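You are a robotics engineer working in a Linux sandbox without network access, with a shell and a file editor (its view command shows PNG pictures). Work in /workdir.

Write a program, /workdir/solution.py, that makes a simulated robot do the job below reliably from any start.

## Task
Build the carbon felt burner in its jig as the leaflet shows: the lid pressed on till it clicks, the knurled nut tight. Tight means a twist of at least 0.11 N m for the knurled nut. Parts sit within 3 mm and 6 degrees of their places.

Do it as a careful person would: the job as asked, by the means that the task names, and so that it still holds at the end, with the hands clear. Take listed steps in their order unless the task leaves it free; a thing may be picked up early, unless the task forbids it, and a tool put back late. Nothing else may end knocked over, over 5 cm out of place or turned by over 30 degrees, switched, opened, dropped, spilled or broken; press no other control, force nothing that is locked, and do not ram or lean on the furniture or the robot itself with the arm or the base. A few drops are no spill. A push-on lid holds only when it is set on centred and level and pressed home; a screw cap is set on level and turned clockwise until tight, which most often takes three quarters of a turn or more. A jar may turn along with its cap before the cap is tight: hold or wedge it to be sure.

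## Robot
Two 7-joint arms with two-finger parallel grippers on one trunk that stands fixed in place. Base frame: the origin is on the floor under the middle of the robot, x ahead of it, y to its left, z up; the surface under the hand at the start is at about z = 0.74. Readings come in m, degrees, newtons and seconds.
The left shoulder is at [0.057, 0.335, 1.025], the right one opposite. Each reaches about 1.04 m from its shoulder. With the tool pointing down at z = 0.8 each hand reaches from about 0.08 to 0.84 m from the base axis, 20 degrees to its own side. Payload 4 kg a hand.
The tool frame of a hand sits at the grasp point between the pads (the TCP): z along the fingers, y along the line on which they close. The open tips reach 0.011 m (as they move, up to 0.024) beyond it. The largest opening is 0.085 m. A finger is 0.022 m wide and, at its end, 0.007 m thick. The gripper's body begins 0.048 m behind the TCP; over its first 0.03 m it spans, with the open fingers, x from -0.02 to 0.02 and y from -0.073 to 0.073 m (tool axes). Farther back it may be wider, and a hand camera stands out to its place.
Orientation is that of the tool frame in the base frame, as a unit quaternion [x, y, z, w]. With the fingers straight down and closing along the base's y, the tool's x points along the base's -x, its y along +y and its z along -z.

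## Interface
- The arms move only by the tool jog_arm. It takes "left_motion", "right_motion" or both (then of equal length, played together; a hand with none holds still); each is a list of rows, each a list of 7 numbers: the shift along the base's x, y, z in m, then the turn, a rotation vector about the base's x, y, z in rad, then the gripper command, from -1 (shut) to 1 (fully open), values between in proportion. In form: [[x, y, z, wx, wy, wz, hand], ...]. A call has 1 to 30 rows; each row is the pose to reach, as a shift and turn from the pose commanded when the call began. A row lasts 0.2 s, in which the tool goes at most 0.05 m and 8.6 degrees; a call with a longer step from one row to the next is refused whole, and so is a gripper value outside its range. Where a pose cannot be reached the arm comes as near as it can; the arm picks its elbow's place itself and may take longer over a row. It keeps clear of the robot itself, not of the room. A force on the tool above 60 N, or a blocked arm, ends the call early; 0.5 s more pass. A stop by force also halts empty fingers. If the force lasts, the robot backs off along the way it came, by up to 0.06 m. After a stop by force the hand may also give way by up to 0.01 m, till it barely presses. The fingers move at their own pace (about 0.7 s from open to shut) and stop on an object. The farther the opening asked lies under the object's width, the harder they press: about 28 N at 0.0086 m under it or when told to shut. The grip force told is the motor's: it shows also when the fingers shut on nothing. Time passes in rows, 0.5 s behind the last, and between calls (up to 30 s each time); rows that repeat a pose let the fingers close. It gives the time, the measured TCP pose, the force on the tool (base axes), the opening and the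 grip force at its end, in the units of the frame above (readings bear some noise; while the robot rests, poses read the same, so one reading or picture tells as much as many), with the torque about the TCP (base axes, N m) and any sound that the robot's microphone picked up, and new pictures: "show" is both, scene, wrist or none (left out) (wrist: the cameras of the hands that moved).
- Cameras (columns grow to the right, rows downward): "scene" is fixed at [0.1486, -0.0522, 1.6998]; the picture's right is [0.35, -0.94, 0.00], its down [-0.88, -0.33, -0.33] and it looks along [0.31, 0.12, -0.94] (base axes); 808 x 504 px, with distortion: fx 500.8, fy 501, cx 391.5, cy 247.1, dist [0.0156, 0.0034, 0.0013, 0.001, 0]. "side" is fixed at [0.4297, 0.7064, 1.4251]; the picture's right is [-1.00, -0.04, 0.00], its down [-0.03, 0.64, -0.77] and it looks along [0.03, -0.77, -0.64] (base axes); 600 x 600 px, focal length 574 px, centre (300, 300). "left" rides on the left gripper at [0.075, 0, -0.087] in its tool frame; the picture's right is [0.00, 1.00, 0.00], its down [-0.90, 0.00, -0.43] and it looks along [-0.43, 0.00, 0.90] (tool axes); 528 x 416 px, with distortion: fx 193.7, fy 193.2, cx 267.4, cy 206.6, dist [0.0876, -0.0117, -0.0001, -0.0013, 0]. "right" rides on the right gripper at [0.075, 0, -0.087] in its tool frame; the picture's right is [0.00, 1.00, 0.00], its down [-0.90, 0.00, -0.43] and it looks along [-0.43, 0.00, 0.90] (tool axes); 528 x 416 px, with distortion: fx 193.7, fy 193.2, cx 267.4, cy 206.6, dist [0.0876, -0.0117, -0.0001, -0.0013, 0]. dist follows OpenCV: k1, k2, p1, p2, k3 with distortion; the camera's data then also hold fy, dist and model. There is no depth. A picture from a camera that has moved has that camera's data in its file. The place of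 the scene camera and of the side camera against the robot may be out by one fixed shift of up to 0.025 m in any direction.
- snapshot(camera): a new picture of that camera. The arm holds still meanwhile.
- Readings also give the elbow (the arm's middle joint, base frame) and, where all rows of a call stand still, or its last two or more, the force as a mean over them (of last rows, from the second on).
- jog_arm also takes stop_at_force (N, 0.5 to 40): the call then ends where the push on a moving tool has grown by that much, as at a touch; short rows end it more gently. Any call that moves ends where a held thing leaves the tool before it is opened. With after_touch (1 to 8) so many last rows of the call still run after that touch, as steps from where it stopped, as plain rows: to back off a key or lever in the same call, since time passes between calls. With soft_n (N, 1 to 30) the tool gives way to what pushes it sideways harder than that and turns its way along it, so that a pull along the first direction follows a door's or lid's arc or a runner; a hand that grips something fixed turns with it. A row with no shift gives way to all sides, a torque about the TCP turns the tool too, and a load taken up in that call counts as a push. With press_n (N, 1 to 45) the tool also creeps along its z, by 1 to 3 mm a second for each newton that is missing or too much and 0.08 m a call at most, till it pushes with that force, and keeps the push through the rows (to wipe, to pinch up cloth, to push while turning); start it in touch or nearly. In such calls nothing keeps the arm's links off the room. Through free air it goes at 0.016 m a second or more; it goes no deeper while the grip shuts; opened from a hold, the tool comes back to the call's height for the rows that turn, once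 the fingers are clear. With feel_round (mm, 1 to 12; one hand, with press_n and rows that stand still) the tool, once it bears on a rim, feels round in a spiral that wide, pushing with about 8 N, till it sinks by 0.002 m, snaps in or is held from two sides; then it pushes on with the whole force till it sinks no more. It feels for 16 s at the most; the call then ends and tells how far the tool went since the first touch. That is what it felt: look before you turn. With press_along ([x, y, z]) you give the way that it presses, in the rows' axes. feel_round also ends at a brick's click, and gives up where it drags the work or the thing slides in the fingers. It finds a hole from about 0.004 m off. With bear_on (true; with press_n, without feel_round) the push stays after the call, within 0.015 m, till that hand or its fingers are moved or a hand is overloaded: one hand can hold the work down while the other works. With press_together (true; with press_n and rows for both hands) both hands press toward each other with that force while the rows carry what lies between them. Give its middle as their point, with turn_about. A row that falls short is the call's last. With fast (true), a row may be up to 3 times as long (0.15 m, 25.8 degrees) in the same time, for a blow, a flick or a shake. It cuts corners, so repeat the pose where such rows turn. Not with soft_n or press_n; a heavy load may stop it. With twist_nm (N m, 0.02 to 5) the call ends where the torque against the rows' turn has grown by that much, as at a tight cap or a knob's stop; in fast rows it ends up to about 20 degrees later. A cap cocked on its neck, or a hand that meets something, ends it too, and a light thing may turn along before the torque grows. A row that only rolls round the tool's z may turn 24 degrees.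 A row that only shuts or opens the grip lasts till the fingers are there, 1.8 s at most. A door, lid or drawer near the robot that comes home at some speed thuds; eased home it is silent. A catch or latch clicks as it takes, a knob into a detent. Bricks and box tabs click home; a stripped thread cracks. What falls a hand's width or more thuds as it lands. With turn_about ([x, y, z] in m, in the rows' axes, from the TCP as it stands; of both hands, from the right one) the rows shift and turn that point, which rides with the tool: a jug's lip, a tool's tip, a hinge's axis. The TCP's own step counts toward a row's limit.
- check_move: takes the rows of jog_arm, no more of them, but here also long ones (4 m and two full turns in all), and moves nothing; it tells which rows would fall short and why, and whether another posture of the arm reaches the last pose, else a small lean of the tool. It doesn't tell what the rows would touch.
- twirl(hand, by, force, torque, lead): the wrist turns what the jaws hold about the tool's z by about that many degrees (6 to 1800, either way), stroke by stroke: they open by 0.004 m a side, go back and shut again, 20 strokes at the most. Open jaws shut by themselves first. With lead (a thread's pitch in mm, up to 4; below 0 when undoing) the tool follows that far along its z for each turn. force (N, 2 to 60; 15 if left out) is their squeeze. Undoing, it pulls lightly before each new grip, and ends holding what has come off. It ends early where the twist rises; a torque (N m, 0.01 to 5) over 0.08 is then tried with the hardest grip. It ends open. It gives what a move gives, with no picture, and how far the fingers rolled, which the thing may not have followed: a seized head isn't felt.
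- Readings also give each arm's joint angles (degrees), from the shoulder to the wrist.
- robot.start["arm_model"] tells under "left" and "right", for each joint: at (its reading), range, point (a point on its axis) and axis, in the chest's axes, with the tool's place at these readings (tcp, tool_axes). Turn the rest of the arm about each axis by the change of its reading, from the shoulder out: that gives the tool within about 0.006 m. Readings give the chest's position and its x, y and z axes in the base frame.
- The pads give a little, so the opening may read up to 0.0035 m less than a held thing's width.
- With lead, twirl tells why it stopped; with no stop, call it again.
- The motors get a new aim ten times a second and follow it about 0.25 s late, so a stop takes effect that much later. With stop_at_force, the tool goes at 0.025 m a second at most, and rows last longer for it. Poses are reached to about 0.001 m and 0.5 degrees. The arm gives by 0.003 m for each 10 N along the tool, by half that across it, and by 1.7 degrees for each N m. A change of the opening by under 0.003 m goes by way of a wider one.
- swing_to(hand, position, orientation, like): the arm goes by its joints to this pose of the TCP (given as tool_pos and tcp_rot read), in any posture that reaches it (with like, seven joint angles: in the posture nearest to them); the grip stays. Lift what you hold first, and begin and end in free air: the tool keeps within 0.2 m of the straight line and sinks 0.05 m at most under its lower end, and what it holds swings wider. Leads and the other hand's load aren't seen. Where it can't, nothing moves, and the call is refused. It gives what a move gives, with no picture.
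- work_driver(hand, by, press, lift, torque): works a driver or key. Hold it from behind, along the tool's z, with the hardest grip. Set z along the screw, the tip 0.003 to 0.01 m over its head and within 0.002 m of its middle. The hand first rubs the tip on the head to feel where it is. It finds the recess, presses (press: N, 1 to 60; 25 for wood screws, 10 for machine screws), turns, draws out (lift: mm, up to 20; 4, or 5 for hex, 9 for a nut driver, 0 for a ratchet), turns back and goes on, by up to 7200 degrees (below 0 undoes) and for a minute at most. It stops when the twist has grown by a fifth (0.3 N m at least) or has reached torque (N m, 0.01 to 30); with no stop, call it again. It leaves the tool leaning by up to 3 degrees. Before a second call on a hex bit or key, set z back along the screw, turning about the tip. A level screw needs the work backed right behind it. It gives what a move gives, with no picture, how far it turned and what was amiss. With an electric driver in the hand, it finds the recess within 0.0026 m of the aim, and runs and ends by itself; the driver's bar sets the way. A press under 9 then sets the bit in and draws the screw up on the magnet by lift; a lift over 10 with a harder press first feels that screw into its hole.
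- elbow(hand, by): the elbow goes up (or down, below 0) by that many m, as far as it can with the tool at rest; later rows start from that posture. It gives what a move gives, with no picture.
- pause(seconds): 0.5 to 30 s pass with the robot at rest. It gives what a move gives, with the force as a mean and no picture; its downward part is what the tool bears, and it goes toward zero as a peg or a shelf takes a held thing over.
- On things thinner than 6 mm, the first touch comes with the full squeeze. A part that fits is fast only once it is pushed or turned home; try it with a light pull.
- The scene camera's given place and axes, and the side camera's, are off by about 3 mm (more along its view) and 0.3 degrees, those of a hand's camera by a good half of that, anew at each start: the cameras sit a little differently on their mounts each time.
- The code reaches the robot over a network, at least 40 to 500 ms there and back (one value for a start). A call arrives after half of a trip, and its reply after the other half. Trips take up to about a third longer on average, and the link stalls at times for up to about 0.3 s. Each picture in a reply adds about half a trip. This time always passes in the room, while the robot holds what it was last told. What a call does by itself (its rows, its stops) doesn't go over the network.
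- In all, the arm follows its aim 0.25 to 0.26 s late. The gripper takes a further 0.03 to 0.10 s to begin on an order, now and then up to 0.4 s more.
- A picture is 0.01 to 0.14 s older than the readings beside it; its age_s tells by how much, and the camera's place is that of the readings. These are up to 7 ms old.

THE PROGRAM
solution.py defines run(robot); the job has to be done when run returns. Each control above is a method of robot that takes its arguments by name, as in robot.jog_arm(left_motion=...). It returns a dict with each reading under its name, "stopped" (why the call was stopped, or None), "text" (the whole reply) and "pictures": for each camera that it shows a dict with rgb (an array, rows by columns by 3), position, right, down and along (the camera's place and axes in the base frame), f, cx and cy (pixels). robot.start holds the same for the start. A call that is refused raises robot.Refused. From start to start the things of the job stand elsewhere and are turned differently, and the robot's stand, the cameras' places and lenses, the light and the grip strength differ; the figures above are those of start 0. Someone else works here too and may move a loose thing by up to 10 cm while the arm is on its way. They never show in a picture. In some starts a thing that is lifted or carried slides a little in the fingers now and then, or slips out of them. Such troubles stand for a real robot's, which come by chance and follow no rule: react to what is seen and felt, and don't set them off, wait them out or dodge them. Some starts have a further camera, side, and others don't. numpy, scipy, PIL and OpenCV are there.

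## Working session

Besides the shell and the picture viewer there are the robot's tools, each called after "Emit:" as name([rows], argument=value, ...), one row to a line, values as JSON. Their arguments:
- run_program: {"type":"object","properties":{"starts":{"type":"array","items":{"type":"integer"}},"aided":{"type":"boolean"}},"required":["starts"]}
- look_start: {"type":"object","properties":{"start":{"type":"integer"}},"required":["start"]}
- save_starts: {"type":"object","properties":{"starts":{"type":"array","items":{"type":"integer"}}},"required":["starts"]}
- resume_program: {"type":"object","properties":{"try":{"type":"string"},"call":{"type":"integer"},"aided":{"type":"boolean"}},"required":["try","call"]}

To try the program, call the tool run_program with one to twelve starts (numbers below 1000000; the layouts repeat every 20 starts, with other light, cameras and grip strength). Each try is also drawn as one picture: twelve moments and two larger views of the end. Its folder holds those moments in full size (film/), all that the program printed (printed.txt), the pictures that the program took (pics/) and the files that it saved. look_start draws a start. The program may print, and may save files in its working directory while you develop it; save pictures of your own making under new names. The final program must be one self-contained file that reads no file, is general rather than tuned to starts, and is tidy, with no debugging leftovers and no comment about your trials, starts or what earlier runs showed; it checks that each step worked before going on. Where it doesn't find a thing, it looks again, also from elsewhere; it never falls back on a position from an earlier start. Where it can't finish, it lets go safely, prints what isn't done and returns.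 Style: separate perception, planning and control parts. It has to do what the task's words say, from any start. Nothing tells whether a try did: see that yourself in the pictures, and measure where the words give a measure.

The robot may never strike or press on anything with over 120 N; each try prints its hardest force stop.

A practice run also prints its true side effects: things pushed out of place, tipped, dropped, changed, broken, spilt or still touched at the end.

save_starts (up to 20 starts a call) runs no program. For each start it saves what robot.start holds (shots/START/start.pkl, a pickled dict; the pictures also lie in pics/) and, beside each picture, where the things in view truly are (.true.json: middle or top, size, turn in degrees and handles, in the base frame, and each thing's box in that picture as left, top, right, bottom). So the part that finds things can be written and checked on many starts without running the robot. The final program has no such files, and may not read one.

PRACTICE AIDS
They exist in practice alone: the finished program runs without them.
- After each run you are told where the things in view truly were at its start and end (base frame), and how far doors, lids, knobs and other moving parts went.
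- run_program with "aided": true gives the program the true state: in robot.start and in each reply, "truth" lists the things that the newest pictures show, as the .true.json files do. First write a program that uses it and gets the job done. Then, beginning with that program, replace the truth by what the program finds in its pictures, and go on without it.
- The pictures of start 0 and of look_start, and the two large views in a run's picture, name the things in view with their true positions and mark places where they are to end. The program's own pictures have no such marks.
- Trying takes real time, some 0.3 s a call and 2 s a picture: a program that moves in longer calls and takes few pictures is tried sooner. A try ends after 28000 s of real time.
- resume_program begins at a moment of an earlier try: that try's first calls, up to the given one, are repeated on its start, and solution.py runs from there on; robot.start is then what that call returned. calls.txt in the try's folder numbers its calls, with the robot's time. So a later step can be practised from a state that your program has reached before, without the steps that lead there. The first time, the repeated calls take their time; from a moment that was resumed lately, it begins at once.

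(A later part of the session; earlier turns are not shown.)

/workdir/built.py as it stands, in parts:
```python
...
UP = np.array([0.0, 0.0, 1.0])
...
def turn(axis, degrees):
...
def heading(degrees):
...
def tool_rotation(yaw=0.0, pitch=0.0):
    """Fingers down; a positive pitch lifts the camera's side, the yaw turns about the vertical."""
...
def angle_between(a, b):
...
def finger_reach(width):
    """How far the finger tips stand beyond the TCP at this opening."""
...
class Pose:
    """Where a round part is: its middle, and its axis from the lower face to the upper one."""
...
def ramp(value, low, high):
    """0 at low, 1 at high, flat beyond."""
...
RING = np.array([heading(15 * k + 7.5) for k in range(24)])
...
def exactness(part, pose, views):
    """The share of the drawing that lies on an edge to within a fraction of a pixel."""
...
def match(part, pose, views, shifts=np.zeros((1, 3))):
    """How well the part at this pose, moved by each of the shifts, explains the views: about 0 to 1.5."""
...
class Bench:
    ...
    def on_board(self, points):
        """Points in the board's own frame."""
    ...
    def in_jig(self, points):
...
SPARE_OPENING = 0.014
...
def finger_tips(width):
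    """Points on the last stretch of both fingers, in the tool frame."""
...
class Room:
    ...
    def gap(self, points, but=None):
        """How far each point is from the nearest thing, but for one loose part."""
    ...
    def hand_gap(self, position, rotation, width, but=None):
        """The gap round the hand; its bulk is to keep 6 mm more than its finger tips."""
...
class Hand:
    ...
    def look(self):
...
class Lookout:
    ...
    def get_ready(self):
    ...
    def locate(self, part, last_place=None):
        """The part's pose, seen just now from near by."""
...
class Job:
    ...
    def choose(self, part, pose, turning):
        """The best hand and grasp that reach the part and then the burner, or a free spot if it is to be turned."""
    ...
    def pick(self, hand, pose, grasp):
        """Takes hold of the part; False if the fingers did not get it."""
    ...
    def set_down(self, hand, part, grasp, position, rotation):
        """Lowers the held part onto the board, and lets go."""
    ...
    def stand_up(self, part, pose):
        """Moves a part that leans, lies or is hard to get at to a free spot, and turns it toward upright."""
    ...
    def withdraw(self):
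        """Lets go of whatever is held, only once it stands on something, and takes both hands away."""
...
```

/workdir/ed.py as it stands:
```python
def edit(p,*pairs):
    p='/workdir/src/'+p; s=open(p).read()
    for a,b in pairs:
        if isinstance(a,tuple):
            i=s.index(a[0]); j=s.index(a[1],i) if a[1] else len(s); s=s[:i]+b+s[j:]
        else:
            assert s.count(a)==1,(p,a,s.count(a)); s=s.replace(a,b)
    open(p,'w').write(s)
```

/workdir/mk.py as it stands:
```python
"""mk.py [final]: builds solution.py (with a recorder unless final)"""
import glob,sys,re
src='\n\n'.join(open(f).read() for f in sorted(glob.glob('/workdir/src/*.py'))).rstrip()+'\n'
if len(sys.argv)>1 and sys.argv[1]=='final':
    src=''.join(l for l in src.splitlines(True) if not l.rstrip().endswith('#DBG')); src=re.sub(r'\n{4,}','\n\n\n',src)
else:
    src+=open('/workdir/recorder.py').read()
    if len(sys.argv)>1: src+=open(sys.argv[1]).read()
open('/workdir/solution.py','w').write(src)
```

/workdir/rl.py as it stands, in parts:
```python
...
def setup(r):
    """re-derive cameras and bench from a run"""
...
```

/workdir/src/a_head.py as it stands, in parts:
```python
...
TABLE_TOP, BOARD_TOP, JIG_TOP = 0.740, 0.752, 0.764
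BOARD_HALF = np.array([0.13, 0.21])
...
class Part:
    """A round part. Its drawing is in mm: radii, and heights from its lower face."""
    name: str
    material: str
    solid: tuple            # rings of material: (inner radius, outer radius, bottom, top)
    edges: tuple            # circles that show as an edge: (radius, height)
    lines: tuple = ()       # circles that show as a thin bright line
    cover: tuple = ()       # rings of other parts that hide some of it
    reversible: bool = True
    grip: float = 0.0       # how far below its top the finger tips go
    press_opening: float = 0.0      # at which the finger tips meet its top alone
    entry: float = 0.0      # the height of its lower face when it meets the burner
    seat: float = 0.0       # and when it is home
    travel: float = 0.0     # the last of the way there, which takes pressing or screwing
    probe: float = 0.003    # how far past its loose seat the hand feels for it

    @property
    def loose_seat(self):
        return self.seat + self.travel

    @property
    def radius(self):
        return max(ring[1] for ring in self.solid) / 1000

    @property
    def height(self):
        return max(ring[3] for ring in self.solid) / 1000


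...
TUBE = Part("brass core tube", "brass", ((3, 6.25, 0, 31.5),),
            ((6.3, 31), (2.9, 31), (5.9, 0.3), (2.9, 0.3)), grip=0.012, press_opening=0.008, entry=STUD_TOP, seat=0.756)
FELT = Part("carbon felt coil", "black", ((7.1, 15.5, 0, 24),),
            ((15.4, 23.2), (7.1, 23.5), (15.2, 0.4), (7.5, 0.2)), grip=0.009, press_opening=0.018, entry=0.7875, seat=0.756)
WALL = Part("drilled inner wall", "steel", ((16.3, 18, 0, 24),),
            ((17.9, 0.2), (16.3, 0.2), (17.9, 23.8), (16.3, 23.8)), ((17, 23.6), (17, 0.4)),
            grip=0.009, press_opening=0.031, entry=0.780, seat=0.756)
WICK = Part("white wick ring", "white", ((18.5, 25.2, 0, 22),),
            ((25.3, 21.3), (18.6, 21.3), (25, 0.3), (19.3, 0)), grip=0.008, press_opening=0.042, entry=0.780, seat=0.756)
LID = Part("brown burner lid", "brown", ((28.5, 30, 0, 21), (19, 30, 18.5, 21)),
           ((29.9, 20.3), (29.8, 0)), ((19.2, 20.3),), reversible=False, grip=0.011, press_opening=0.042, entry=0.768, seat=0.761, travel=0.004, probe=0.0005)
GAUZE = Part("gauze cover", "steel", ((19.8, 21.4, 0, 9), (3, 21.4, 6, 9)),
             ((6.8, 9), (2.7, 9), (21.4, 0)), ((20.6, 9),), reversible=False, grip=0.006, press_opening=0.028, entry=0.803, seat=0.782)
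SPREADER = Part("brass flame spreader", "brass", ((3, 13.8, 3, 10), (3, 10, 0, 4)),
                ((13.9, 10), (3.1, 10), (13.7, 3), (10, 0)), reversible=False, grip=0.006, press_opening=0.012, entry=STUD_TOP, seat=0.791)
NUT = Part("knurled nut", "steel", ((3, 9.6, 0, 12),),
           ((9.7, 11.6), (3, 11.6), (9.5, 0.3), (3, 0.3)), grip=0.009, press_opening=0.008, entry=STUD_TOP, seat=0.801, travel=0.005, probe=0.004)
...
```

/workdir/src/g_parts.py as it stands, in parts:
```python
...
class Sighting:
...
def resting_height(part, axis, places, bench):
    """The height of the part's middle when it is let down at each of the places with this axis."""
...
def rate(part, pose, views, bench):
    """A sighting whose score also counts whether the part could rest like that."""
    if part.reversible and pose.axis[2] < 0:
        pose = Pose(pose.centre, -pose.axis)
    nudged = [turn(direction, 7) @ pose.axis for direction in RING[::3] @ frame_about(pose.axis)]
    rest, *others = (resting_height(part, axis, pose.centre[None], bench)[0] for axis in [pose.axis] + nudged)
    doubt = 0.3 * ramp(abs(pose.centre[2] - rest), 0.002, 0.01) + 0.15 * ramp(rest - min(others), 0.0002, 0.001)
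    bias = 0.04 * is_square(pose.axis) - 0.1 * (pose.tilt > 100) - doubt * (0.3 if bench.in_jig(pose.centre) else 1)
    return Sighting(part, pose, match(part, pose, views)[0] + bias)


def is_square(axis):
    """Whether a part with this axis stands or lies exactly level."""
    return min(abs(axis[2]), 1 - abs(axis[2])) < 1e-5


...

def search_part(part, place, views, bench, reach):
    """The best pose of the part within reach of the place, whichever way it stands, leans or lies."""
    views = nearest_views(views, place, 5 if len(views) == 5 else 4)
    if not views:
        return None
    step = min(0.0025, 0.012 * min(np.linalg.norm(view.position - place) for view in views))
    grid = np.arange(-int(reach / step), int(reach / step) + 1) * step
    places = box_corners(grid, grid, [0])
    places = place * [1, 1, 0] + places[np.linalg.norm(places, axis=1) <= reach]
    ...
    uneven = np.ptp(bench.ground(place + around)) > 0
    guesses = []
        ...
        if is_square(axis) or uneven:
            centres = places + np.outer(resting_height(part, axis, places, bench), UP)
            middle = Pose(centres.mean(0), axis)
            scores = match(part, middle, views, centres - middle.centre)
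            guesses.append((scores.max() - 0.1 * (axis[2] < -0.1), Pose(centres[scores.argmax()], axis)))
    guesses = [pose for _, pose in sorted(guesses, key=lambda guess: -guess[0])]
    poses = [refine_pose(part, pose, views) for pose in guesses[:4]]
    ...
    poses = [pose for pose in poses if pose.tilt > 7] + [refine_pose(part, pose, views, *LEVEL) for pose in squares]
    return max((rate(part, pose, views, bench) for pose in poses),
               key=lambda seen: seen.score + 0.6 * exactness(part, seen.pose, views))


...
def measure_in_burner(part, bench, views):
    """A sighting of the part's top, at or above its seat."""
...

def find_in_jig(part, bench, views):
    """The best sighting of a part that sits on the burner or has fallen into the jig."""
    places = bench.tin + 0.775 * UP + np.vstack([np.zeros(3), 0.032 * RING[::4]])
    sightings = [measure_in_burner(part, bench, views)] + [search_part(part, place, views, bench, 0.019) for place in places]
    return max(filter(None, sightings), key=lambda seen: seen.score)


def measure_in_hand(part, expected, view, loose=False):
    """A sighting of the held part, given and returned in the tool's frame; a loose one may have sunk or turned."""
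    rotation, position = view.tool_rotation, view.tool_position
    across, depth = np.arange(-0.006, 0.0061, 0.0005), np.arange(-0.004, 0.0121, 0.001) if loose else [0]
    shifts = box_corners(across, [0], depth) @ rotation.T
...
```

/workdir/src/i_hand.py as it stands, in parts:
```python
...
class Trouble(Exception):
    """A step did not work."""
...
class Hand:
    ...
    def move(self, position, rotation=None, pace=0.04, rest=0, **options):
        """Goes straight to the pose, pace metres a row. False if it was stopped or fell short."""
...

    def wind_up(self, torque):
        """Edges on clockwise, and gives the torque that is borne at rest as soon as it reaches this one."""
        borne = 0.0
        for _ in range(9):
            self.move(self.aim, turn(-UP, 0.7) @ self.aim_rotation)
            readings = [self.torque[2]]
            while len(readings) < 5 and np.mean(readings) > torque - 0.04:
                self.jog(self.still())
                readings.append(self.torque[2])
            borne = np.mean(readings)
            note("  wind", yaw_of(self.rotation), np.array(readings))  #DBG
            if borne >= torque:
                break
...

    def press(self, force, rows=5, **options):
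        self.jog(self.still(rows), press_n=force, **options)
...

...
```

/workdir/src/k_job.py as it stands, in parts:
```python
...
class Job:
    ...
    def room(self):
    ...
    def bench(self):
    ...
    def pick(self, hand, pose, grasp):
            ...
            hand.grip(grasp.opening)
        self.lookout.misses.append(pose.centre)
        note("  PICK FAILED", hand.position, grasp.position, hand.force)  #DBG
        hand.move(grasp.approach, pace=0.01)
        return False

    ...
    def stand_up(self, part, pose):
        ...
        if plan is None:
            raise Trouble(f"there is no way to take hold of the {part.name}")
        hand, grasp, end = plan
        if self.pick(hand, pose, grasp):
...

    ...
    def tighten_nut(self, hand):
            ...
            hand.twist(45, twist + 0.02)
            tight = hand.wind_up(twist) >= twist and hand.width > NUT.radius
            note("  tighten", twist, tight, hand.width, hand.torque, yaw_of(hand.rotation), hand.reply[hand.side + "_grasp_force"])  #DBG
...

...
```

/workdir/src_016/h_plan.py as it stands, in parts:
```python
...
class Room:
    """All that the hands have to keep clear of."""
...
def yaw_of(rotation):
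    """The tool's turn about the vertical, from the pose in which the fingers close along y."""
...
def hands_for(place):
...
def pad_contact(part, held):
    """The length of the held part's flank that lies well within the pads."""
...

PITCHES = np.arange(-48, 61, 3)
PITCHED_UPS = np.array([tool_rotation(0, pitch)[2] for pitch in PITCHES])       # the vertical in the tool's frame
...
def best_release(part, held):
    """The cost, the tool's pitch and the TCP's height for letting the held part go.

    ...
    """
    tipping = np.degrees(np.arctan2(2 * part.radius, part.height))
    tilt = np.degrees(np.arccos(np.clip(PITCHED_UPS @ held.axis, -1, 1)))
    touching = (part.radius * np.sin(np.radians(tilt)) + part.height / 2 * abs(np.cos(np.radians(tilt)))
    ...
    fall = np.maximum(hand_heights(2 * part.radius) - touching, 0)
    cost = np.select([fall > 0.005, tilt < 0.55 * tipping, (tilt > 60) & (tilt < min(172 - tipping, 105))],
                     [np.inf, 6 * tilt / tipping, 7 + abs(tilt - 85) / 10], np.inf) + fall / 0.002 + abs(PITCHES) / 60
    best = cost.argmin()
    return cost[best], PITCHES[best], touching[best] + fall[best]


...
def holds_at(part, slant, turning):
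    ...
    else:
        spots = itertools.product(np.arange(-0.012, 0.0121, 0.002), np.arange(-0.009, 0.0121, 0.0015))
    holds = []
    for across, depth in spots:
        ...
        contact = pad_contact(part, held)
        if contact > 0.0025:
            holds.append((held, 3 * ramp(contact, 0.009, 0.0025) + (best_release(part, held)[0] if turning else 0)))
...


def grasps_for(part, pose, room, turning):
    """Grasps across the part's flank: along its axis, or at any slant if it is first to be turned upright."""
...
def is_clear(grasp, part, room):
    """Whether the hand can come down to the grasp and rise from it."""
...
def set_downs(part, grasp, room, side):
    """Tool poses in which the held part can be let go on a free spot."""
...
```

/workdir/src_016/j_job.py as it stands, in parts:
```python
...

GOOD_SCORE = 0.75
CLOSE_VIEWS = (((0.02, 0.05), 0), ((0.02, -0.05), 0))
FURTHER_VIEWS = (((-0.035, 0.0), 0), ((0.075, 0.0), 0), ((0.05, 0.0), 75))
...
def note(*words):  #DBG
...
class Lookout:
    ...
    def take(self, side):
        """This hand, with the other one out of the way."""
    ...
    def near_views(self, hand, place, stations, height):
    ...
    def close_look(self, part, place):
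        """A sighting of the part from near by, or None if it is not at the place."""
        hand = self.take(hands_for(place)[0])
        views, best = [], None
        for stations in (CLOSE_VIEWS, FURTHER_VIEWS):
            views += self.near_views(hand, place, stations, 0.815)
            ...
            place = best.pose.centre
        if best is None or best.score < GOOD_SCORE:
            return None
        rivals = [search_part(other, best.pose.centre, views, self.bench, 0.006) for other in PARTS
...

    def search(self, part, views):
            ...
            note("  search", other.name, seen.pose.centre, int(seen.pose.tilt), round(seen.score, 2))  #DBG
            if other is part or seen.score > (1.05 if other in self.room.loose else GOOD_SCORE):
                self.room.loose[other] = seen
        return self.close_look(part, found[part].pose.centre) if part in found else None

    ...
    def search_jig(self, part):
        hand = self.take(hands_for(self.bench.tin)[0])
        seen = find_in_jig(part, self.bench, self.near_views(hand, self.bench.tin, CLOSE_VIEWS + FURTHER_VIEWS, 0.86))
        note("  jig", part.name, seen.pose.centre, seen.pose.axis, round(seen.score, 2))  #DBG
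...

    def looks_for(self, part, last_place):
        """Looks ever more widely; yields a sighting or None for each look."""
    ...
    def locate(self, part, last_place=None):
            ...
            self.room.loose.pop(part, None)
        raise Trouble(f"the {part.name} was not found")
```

```bash
cd /workdir && python3 - <<'E'
from ed import edit
edit('a_head.py',("    @property\n    def radius(self):",'''    @property
    def flat(self):
        """Whether it would hardly stay on its side."""
        return self.height < 0.8 * self.radius

    @property
    def radius(self):'''))
edit('g_parts.py',
 (("    doubt = 0.3 * ramp(abs","def is_square"),'''    if bench.in_jig(pose.centre):
        doubt = 0.1 * ramp(pose.centre[2] - rest, 0.002, 0.01)
    else:
        doubt = 0.3 * ramp(abs(pose.centre[2] - rest), 0.002, 0.01) + 0.15 * ramp(rest - min(others), 0.0002, 0.001)
    doubt += 0.1 * (pose.tilt > 100) + 0.3 * (part.flat and abs(pose.axis[2]) < 0.35)
    doubt += 0.25 * ramp((abs(bench.on_board(pose.centre)[:2]) - BOARD_HALF).max(), 0.14, 0.24)
    return Sighting(part, pose, match(part, pose, views)[0] + 0.04 * is_square(pose.axis) - doubt)


def certainty(seen, views):
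    """The score, with a reward for a drawing that fits closely: over 1 for a part that is really there."""
    return seen.score + 0.6 * exactness(seen.part, seen.pose, views)


'''),
 ('''def search_part(part, place, views, bench, reach):
    """The best pose of the part within reach of the place, whichever way it stands, leans or lies."""''',
  '''def search_part(part, place, views, bench, reach, sinks=(0,)):
    """The best pose of the part within reach of the place, whichever way it stands, leans or lies.

    It is tried at each of the sinks below the height at which it would come to rest from above.
    """'''),
 ('''            centres = places + np.outer(resting_height(part, axis, places, bench), UP)
            middle = Pose(centres.mean(0), axis)
            scores = match(part, middle, views, centres - middle.centre)
            guesses.append((scores.max() - 0.1 * (axis[2] < -0.1), Pose(centres[scores.argmax()], axis)))
''','''            resting = places + np.outer(resting_height(part, axis, places, bench), UP)
            for centres in (resting - sink * UP for sink in sinks):
                middle = Pose(centres.mean(0), axis)
                scores = match(part, middle, views, centres - middle.centre)
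                guesses.append((scores.max() - 0.1 * (axis[2] < -0.1), Pose(centres[scores.argmax()], axis)))
'''),
 ('''    return max((rate(part, pose, views, bench) for pose in poses),
               key=lambda seen: seen.score + 0.6 * exactness(part, seen.pose, views))''',
  '''    return max((rate(part, pose, views, bench) for pose in poses), key=lambda seen: certainty(seen, views))'''),
 (("def find_in_jig(","def measure_in_hand("),'''def find_in_jig(part, bench, views):
    """The best sighting of a part that sits on the burner, hangs on its stud or has fallen into the jig."""
    middle = bench.tin + 0.775 * UP
    sightings = [measure_in_burner(part, bench, views),
                 search_part(part, middle, views, bench, 0.015, np.arange(0, 0.0215, 0.003))]
    if max(certainty(seen, views) for seen in sightings if seen) < 1.4:
        sightings += [search_part(part, middle + 0.031 * way, views, bench, 0.019, (0, 0.005)) for way in RING[::4]]
    return max(filter(None, sightings), key=lambda seen: certainty(seen, views))


'''))
edit('j_job.py',
 ("GOOD_SCORE = 0.75\n","GOOD_SCORE, CERTAIN = 0.75, 1.05\nMOVED_AT_MOST = 0.12\n"),
 ('''        hand = self.take(hands_for(place)[0])
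        views, best = [], None
''','''        if self.bench.in_jig(place):
            return self.search_jig(part)
        hand = self.take(hands_for(place)[0])
        views, best = [], None
'''),
 ("        if best is None or best.score < GOOD_SCORE:\n","        if best is None or best.score < GOOD_SCORE or certainty(best, views) < CERTAIN:\n"),
 ('''            if other is part or seen.score > (1.05 if other in self.room.loose else GOOD_SCORE):
''','''            known = self.room.loose.get(other)
            plausible = known is None or np.linalg.norm(seen.pose.centre - known.pose.centre) < MOVED_AT_MOST
            if other is not part and plausible and seen.score > (1.05 if known else GOOD_SCORE):
'''),
 (("        seen = find_in_jig(","    def looks_for("),'''        views = self.near_views(hand, self.bench.tin, CLOSE_VIEWS + FURTHER_VIEWS, 0.86)
        seen = find_in_jig(part, self.bench, views)
        note("  jig", part.name, seen.pose.centre, seen.pose.axis, round(seen.score, 2), round(certainty(seen, views), 2))  #DBG
        return seen if certainty(seen, views) > CERTAIN + 0.1 else None

'''))
edit('h_plan.py',
 ("PITCHES = np.arange(-48, 61, 3)","PITCHES = np.arange(-48, 79, 3)"),
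 (("    cost = np.select(","    best = cost.argmin()"),'''    upright = tilt < max(0.55 * tipping, tipping - 14)
    sideways = (tilt > 60) & (tilt < min(172 - tipping, 105)) & (not part.flat)
    cost = np.select([fall > 0.005, upright, sideways], [np.inf, 7 * tilt / tipping, 7 + abs(tilt - 85) / 10], np.inf)
    cost += fall / 0.002 + abs(PITCHES) / 60 + 2 * ramp(PITCHES, 60, 78)
'''),
 ("        if contact > 0.0025:","        if contact > (0.0015 if part.flat else 0.0025):"))
edit('k_job.py',
 ('''            raise Trouble(f"there is no way to take hold of the {part.name}")
''','''            self.lookout.misses.append(pose.centre)
            return
'''))
edit('j_job.py',('raise Trouble(f"the {part.name} was not found")','raise Trouble(f"the {part.name} was not found anywhere that the fingers can get it")'))
edit('i_hand.py',(("    def wind_up(","    def press("),'''    def wind_up(self, torque):
        """Edges on clockwise; True as soon as the readings show that this torque is borne."""
        readings = []
        for _ in range(10):
            self.move(self.aim, turn(-UP, 0.8) @ self.aim_rotation)
            readings.append(self.torque[2])
            note("  wind", yaw_of(self.rotation), self.torque[2])  #DBG
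            if readings[-1] > torque + 0.07 or (len(readings) >= 3 and np.mean(readings[-3:]) >= torque):
                return True
        return False

'''))
edit('k_job.py',("tight = hand.wind_up(twist) >= twist and hand.width > NUT.radius","tight = hand.wind_up(twist) and hand.width > NUT.radius"))
E
OMP_NUM_THREADS=1 python3 t5.py neg; cat > t8.py <<'E'
from rl import *
C,cam,b=setup('runs/020_start86'); room=Room(b)
for p in (LID,GAUZE,SPREADER,NUT,TUBE,WICK,FELT,WALL):
  for z,xy in ((BOARD_TOP,(0.45,0.17)),):
    for ax in ([-UP] if p in(LID,GAUZE,SPREADER,NUT) else [])+[heading(0),turn(heading(90),140)@UP]:
        h=resting_height(p,ax,np.array([[*xy,0]]),b)[0]; G=sorted(grasps_for(p,Pose(np.array([*xy,h]),ax),room,True),key=lambda g:g.cost); G=[g for g in G[:60] if is_clear(g,p,room)]
        o='%s tilt %d n=%d'%(p.name[-8:],Pose(0,ax).tilt,len(G))
        for g in G[:1]:
            c,pi,hh=best_release(p,g.held); o+=' cost %.1f lean %d contact %.1f release pitch %d tilt %d ends %d'%(g.cost,angle_between(g.rotation[:,2],-UP),pad_contact(p,g.held)*1e3,pi,angle_between(tool_rotation(0,pi)@g.held.axis,UP),len(list(itertools.islice(set_downs(p,g,room,'left'),12))))
        print(o)
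E
OMP_NUM_THREADS=1 python3 t8.py
```

```text
020_start78  261 k ring 11s score 1.25 ex 0.73 tilt  31/ 31 err [ 1. -1. -1.]
020_start78  373 k ring  9s score 1.22 ex 0.67 tilt  36/ 37 err [ 1. -1. -1.]
020_start78  542 k ring 10s score 1.24 ex 0.68 tilt  35/ 36 err [-0. -0. -1.]
020_start78  655 k ring 10s score 1.22 ex 0.66 tilt  36/ 37 err [ 0. -1. -1.]
020_start78  764 er lid 11s score 1.24 ex 0.64 tilt  26/ 25 err [-0. -0. -1.]
020_start79  237 r wall 36s score 0.98 ex 0.69 tilt  27/ 28 err [-0. -0. -1.]
020_start79  328 r wall  9s score 0.98 ex 0.71 tilt  27/ 28 err [-0. -0. -1.]
020_start83  103 e tube 36s score 0.98 ex 0.51 tilt  90/ 90 err [-1.  0. -0.] | absent next: 0.42 ex 0.26
020_start83  355 k ring 32s score 1.03 ex 0.50 tilt  33/ 38 err [-0. -1. -1.] | absent next: 0.42 ex 0.24
020_start83  566  cover 44s score 0.98 ex 0.61 tilt  36/ 37 err [-0. -0. -0.]
020_start83  679 reader 12s score 1.30 ex 0.63 tilt   0/  0 err [-1. -0. -2.]
020_start86  103 e tube 11s score 1.35 ex 0.69 tilt   0/  0 err [-0. -0. -1.]
020_start86  295 r wall 10s score 0.96 ex 0.73 tilt   0/  0 err [-0.  0. -1.]
rner lid tilt 180 n=0
rner lid tilt 90 n=53 cost 1.5 lean 45 contact 9.8 release pitch -45 tilt 0 ends 12
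rner lid tilt 140 n=50 cost 4.8 lean 50 contact 13.3 release pitch 60 tilt 29 ends 12
ze cover tilt 180 n=20 cost 14.0 lean 45 contact 1.8 release pitch 72 tilt 62 ends 12
ze cover tilt 90 n=55 cost 2.9 lean 17 contact 8.6 release pitch 57 tilt 15 ends 12
ze cover tilt 140 n=51 cost 5.5 lean 40 contact 9.0 release pitch 60 tilt 39 ends 12
spreader tilt 180 n=0
spreader tilt 90 n=55 cost 4.1 lean 17 contact 6.9 release pitch 60 tilt 12 ends 12
spreader tilt 140 n=38 cost 7.9 lean 50 contact 7.0 release pitch -42 tilt 47 ends 12
rled nut tilt 180 n=24 cost 12.6 lean 54 contact 5.2 release pitch -24 tilt 102 ends 12
rled nut tilt 90 n=57 cost 4.2 lean 8 contact 8.8 release pitch 60 tilt 21 ends 12
rled nut tilt 140 n=57 cost 8.5 lean 4 contact 9.1 release pitch 51 tilt 83 ends 12
ore tube tilt 90 n=36 cost 5.5 lean 54 contact 2.6 release pitch -36 tilt 0 ends 12
ore tube tilt 140 n=52 cost 8.0 lean 50 contact 10.0 release pitch -6 tilt 83 ends 12
ick ring tilt 90 n=55 cost 1.5 lean 45 contact 10.2 release pitch 45 tilt 0 ends 12
ick ring tilt 140 n=50 cost 5.0 lean 50 contact 13.5 release pitch 60 tilt 29 ends 12
elt coil tilt 90 n=55 cost 1.8 lean 36 contact 9.9 release pitch 54 tilt 0 ends 12
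elt coil tilt 140 n=51 cost 5.9 lean 50 contact 11.6 release pitch 60 tilt 29 ends 12
ner wall tilt 90 n=55 cost 1.7 lean 36 contact 9.9 release pitch 54 tilt 0 ends 12
ner wall tilt 140 n=52 cost 5.6 lean 50 contact 11.6 release pitch 60 tilt 29 ends 12
```

```bash
cd /workdir && python3 - <<'E'
from ed import edit
edit('a_head.py',('''    @property
    def flat(self):
        """Whether it would hardly stay on its side."""
        return self.height < 0.8 * self.radius
''','''    @property
    def tipping(self):
        """The tilt, in degrees, from which it no longer falls back onto its lower face."""
        _, radius, bottom, top = self.solid[0]
        return np.degrees(np.arctan2(2 * radius, top - bottom))

    @property
    def flat(self):
        """Whether it would hardly stay on its side."""
        return self.tipping > 73
'''))
edit('h_plan.py',("    tipping = np.degrees(np.arctan2(2 * part.radius, part.height))\n",""),
 (("    upright = tilt <","    cost += fall"),'''    upright = tilt < max(0.55 * part.tipping, part.tipping - 14)
    sideways = (tilt > 60) & (tilt < min(168 - part.tipping, 105)) & (not part.flat)
    cost = np.select([fall > 0.005, upright, sideways],
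                     [np.inf, 7 * tilt / part.tipping, 7 + abs(tilt - 87) / 10], np.inf)
'''))
E
OMP_NUM_THREADS=1 python3 t8.py | grep "tilt 180"
```

```text
rner lid tilt 180 n=33 cost 8.8 lean 54 contact 9.2 release pitch -39 tilt 87 ends 12
ze cover tilt 180 n=20 cost 14.0 lean 45 contact 1.8 release pitch 72 tilt 62 ends 12
spreader tilt 180 n=0
rled nut tilt 180 n=24 cost 12.4 lean 54 contact 5.2 release pitch -24 tilt 102 ends 12
```

```bash
cd /workdir && cat > t9.py <<'E'
from rl import *
C,cam,b=setup('runs/020_start86'); room=Room(b)
for p in (SPREADER,GAUZE):
  h=resting_height(p,-UP,np.array([[.45,.17,0]]),b)[0]; pose=Pose(np.array([.45,.17,h]),-UP); width=2*p.radius
  tips = np.vstack([finger_tips(round(width + SPARE_OPENING, 4)), finger_tips(width)])
  for slant in (135,132,129,126,-126,-135):
    closing=np.array([0,1.,0]); along=turn(closing,slant)@-pose.axis; rot=np.stack([np.cross(closing, along), closing, along], 1); best=[]
    for a in np.arange(-.012,.0121,.001):
      for d in np.arange(-.009,.012,.00075):
        held=Pose(np.array([a,0,finger_reach(width)-d]),turn([0,1,0],-slant)@-UP); pos=pose.centre-rot@held.centre
        g=room.gap(pos+tips@rot.T,p).min()
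        if g>.001: best.append((round(pad_contact(p,held)*1e3,1),a*1e3,round(d*1e3,1),round(g*1e3,1),[round(float(x),3) for x in best_release(p,held)],round(room.hand_gap(pos,rot,round(width+.014,4),p)*1e3,1)))
    print(p.name[-6:],slant,*sorted(best)[-1])
E
OMP_NUM_THREADS=1 python3 t9.py
```

```text
reader 135 2.4 8.000000000000018 2.3 1.3 [inf, -48.0, 0.033] 2.3
reader 132 2.4 8.000000000000018 2.3 1.3 [inf, -48.0, 0.033] 2.3
reader 129 2.5 8.000000000000018 2.3 1.3 [inf, -48.0, 0.033] 0.7
reader 126 2.5 8.000000000000018 2.3 1.3 [inf, -48.0, 0.033] -6.4
reader -126 2.5 -7.9999999999999964 2.3 1.3 [inf, -48.0, 0.033] 2.1
reader -135 2.4 -7.9999999999999964 2.3 1.3 [inf, -48.0, 0.033] 2.3
 cover 135 4.5 9.000000000000018 2.3 1.5 [9.953, 72.0, 0.022] 2.7
 cover 132 4.5 9.000000000000018 3.0 1.0 [7.863, 69.0, 0.02] 1.2
 cover 129 4.5 9.000000000000018 3.0 1.1 [7.411, 66.0, 0.021] -0.5
 cover 126 4.5 9.000000000000018 3.0 1.1 [7.028, 63.0, 0.022] -7.5
 cover -126 4.5 -8.999999999999998 3.0 1.1 [inf, -48.0, 0.033] 2.6
 cover -135 4.5 -8.999999999999998 2.3 1.5 [inf, -48.0, 0.033] 3.3
```

```bash
cd /workdir && python3 - <<'E'
from ed import edit
edit('h_plan.py',("[fall > 0.005, upright","[fall > 0.009, upright"),
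("        spots = itertools.product(np.arange(-0.012, 0.0121, 0.002), np.arange(-0.009, 0.0121, 0.0015))\n",
 "        step = 0.001 if part.flat else 0.002\n        spots = itertools.product(np.arange(-0.012, 0.0121, step), np.arange(-0.009, 0.0121, 0.75 * step))\n"),
("(0.0015 if part.flat else 0.0025)","(0.002 if part.flat else 0.0025)"))
E
time OMP_NUM_THREADS=1 python3 t8.py | grep "tilt 180"
cat > x_flip.py <<'E'

def _run(robot):
    job = Job(robot); job.lookout.get_ready(); note('READY')
    def truth(part):
        for h in job.hands.values():
            if not h.parked: h.look(); return [(t['centre'], t['tilt']) for t in h.reply.get('truth') or [] if t['name'] == part.name]
    for part in (GAUZE, SPREADER, LID):
        # tips it over by hand: grips it at a slant, turns it and lets it fall
        for attempt in range(2):
            pose = job.lookout.locate(part)
            if pose.tilt > 170: break
            plan = job.choose(part, Pose(pose.centre, -pose.axis), True)
            if plan is None: note('no plan'); break
            hand, grasp, end = plan
            if job.pick(hand, Pose(pose.centre, -pose.axis), grasp):
                hand.move(hand.aim + 0.02 * UP, pace=0.006); job.set_down(hand, part, grasp, *end)
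            note('TIPPED', part.name, truth(part))
            if part is LID and attempt == 0:
                pose = job.lookout.locate(part); job.stand_up(part, Pose(pose.centre, -pose.axis)); note('TIPPED', part.name, truth(part)); break
        for attempt in range(4):
            pose = job.lookout.locate(part)
            note('SEEN', part.name, pose.tilt)
            if pose.tilt < 1: break
            job.stand_up(part, pose); note('STOOD', part.name, truth(part))
    job.withdraw()
E
python3 mk.py x_flip.py
```

```text
rner lid tilt 180 n=33 cost 8.8 lean 54 contact 9.2 release pitch -39 tilt 87 ends 12
ze cover tilt 180 n=20 cost 14.3 lean 45 contact 2.8 release pitch 72 tilt 62 ends 12
spreader tilt 180 n=0
rled nut tilt 180 n=24 cost 12.4 lean 54 contact 5.2 release pitch -24 tilt 102 ends 12
real	1m30.280s
user	1m20.322s
sys	0m8.414s
```

Emit:
run_program(starts=[98,103], aided=true)

```text
start 98: the program ran to its end; ended at 397 s after 253 calls; force stops 0; side effects: none; picture: runs/021_start98/film.png
truly, at the start (base frame, m): brass core tube middle [0.501, 0.006, 0.768], turned 18.0 degrees; carbon felt coil middle [0.467, 0.3, 0.752], turned 148.0 degrees; drilled inner wall middle [0.378, 0.177, 0.764], turned -86.0 degrees; white wick ring middle [0.292, 0.189, 0.763], turned -166.0 degrees; gauze cover middle [0.271, 0.068, 0.756], turned -145.0 degrees; brass flame spreader middle [0.393, -0.037, 0.757], turned -156.0 degrees; brown burner lid middle [0.453, -0.137, 0.762], turned 121.0 degrees; knurled nut middle [0.57, 0.13, 0.746], turned 177.0 degrees; red lead middle [0.534, 0.51, 0.743]; red plug middle [0.652, 0.48, 0.746], turned -90.0 degrees; burner tin middle [0.425, 0.05, 0.78], turned -90.0 degrees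; felt burner project board middle [0.395, 0.05, 0.752], turned -90.0 degrees; red plug middle [0.652, 0.54, 0.746], turned -90.0 degrees; felt burner leaflet middle [0.742, -0.014, 0.873], turned -90.0 degrees; grey plug middle [0.651, 0.62, 0.745], turned -90.0 degrees; grey lead middle [0.534, 0.65, 0.742]
truly, at the end (base frame, m): brass core tube middle [0.501, 0.006, 0.768], turned 18.0 degrees; carbon felt coil middle [0.467, 0.3, 0.752], turned 148.0 degrees; drilled inner wall middle [0.378, 0.177, 0.764], turned -86.0 degrees; white wick ring middle [0.292, 0.189, 0.763], turned -166.0 degrees; gauze cover middle [0.496, 0.181, 0.756], turned -55.0 degrees; brass flame spreader middle [0.393, -0.037, 0.757], turned -156.0 degrees; brown burner lid middle [0.464, -0.115, 0.762], turned 110.0 degrees; knurled nut middle [0.57, 0.13, 0.746], turned 177.0 degrees; red lead middle [0.534, 0.51, 0.743]
cpu 72 MB 283 250 SEEN brown burner lid 0.0

start 103: the program ran to its end; ended at 428 s after 283 calls; force stops 0; side effects: none; picture: runs/021_start103/film.png
truly, at the start (base frame, m): brass core tube middle [0.279, 0.217, 0.768], turned -107.0 degrees; carbon felt coil middle [0.512, 0.084, 0.764], turned -175.0 degrees; drilled inner wall middle [0.291, 0.131, 0.764], turned 81.0 degrees; white wick ring middle [0.501, 0.225, 0.763], turned -40.0 degrees; gauze cover middle [0.388, 0.137, 0.756], turned -20.0 degrees; brass flame spreader middle [0.447, -0.142, 0.757], turned 118.0 degrees; brown burner lid middle [0.307, -0.055, 0.762], turned -158.0 degrees; knurled nut middle [0.384, 0.188, 0.758], turned -96.0 degrees; burner tin middle [0.425, 0.05, 0.78], turned -90.0 degrees; felt burner project board middle [0.395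, 0.05, 0.752], turned -90.0 degrees; red lead middle [0.534, 0.51, 0.743]; felt burner leaflet middle [0.7, 0.005, 0.873], turned -101.0 degrees; red plug middle [0.652, 0.48, 0.746], turned -90.0 degrees
truly, at the end (base frame, m): brass core tube middle [0.279, 0.217, 0.768], turned -107.0 degrees; carbon felt coil middle [0.512, 0.084, 0.764], turned -175.0 degrees; drilled inner wall middle [0.291, 0.131, 0.764], turned 81.0 degrees; white wick ring middle [0.501, 0.225, 0.763], turned -40.0 degrees; gauze cover middle [0.463, -0.073, 0.756], turned 4.0 degrees; brass flame spreader middle [0.447, -0.142, 0.757], turned 118.0 degrees; brown burner lid middle [0.361, -0.101, 0.762], turned -157.0 degrees; knurled nut middle [0.384, 0.188, 0.758], turned -96.0 degrees; red lead middle [0.534, 0.51, 0.743]; red plug middle [0.652, 0.48, 0.746], turned -90.0 degrees
cpu 66 MB 282 280 SEEN brown burner lid 0.0
```

```bash
cd /workdir; ls; wc -l src/*.py; cat n.sh; cat mk.py; ./n.sh 021_start98 'TIPPED|SEEN|STOOD|no plan|FAIL|grasp' 200; ./n.sh 021_start103 'TIPPED|SEEN|STOOD|no plan|FAIL|grasp' 200
```

```text
__pycache__
a1.py
a2.py
a3.py
a4.py
a5.py
a6.py
a7.py
built.py
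cam0.py
dev.py
dims.py
ed.py
ev.py
jigcases.pkl
lib0.py
m18.npy
mk.py
mounts.pkl
n.sh
pics
recorder.py
replay.py
rl.py
runs
setup.pkl
sheet.py
shots
solution.py
src
src_014
src_016
start0
t1.py
t2.py
t3.py
t4.py
t5.py
t6.py
t7.py
t8.py
t9.py
v
x_drop.py
x_flip.py
x_nut.py
   82 src/a_head.py
   74 src/b_geometry.py
  141 src/c_view.py
  180 src/e_fit.py
  138 src/f_bench.py
   40 src/f_calib.py
  244 src/g_parts.py
  228 src/h_plan.py
  182 src/i_hand.py
  159 src/j_job.py
  306 src/k_job.py
 1774 total
#!/bin/bash
# n.sh run [pattern]: compact notes
sed -e 's/  */ /g' -e 's/\(\.[0-9][0-9][0-9]\)[0-9]\b/\1/g' -e 's/stopped in row/row/' -e 's/; the commanded pose.*//' runs/$1/notes.txt | grep -E "${2:-.}" | cut -c1-${3:-190}
"""mk.py [final]: builds solution.py (with a recorder unless final)"""
import glob,sys,re
src='\n\n'.join(open(f).read() for f in sorted(glob.glob('/workdir/src/*.py'))).rstrip()+'\n'
if len(sys.argv)>1 and sys.argv[1]=='final':
    src=''.join(l for l in src.splitlines(True) if not l.rstrip().endswith('#DBG')); src=re.sub(r'\n{4,}','\n\n\n',src)
else:
    src+=open('/workdir/recorder.py').read()
    if len(sys.argv)>1: src+=open(sys.argv[1]).read()
open('/workdir/solution.py','w').write(src)
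 66 grasp left yaw 0 tilt 44 cost 14.29 held [0.009 0. 0.021] [0.707 0. 0.707] asked 0 (np.float64(9.721664929757797), np.int64(72))
 82 TIPPED gauze cover [([0.492, 0.182, 0.756], 180)]
122 SEEN gauze cover 180.0
125 grasp left yaw 100 tilt 44 cost 14.29 held [0.009 0. 0.021] [0.707 0. 0.707] asked 1 (np.float64(9.721664929757797), np.int64(72))
141 STOOD gauze cover [([0.496, 0.181, 0.756], 0)]
161 SEEN gauze cover 0.0
171 no plan
179 SEEN brass flame spreader 0.0
190 grasp right yaw 0 tilt 44 cost 8.81 held [-0.01 0. 0.017] [-0.707 0. 0.707] asked 1 (np.float64(7.8), np.int64(-48))
205 TIPPED brown burner lid [([0.464, -0.12, 0.782], 90)]
227 grasp right yaw 0 tilt 44 cost 1.5 held [-0.008 0. 0.017] [ 0.707 0. -0.707] asked 0 (np.float64(0.75), np.int64(45))
242 TIPPED brown burner lid [([0.464, -0.115, 0.762], 0)]
250 SEEN brown burner lid 0.0
 99 grasp right yaw -59 tilt 45 cost 14.29 held [0.009 0. 0.021] [0.707 0. 0.707] asked 9 (np.float64(9.721664929757797), np.int64(72))
114 TIPPED gauze cover [([0.464, -0.073, 0.756], 180)]
155 SEEN gauze cover 180.0
157 grasp right yaw -30 tilt 45 cost 14.29 held [0.009 0. 0.021] [0.707 0. 0.707] asked 0 (np.float64(9.721664929757797), np.int64(72))
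173 STOOD gauze cover [([0.463, -0.073, 0.756], 0)]
194 SEEN gauze cover 0.0
202 no plan
210 SEEN brass flame spreader 0.0
220 grasp right yaw 0 tilt 54 cost 8.81 held [-0.01 0. 0.017] [-0.809 0. 0.587] asked 0 (np.float64(7.650000000000002), np.int64(-39))
235 TIPPED brown burner lid [([0.362, -0.1, 0.782], 90)]
257 grasp right yaw 0 tilt 44 cost 1.5 held [-0.008 0. 0.017] [ 0.707 0. -0.707] asked 0 (np.float64(0.75), np.int64(45))
272 TIPPED brown burner lid [([0.361, -0.101, 0.762], 0)]
280 SEEN brown burner lid 0.0
```

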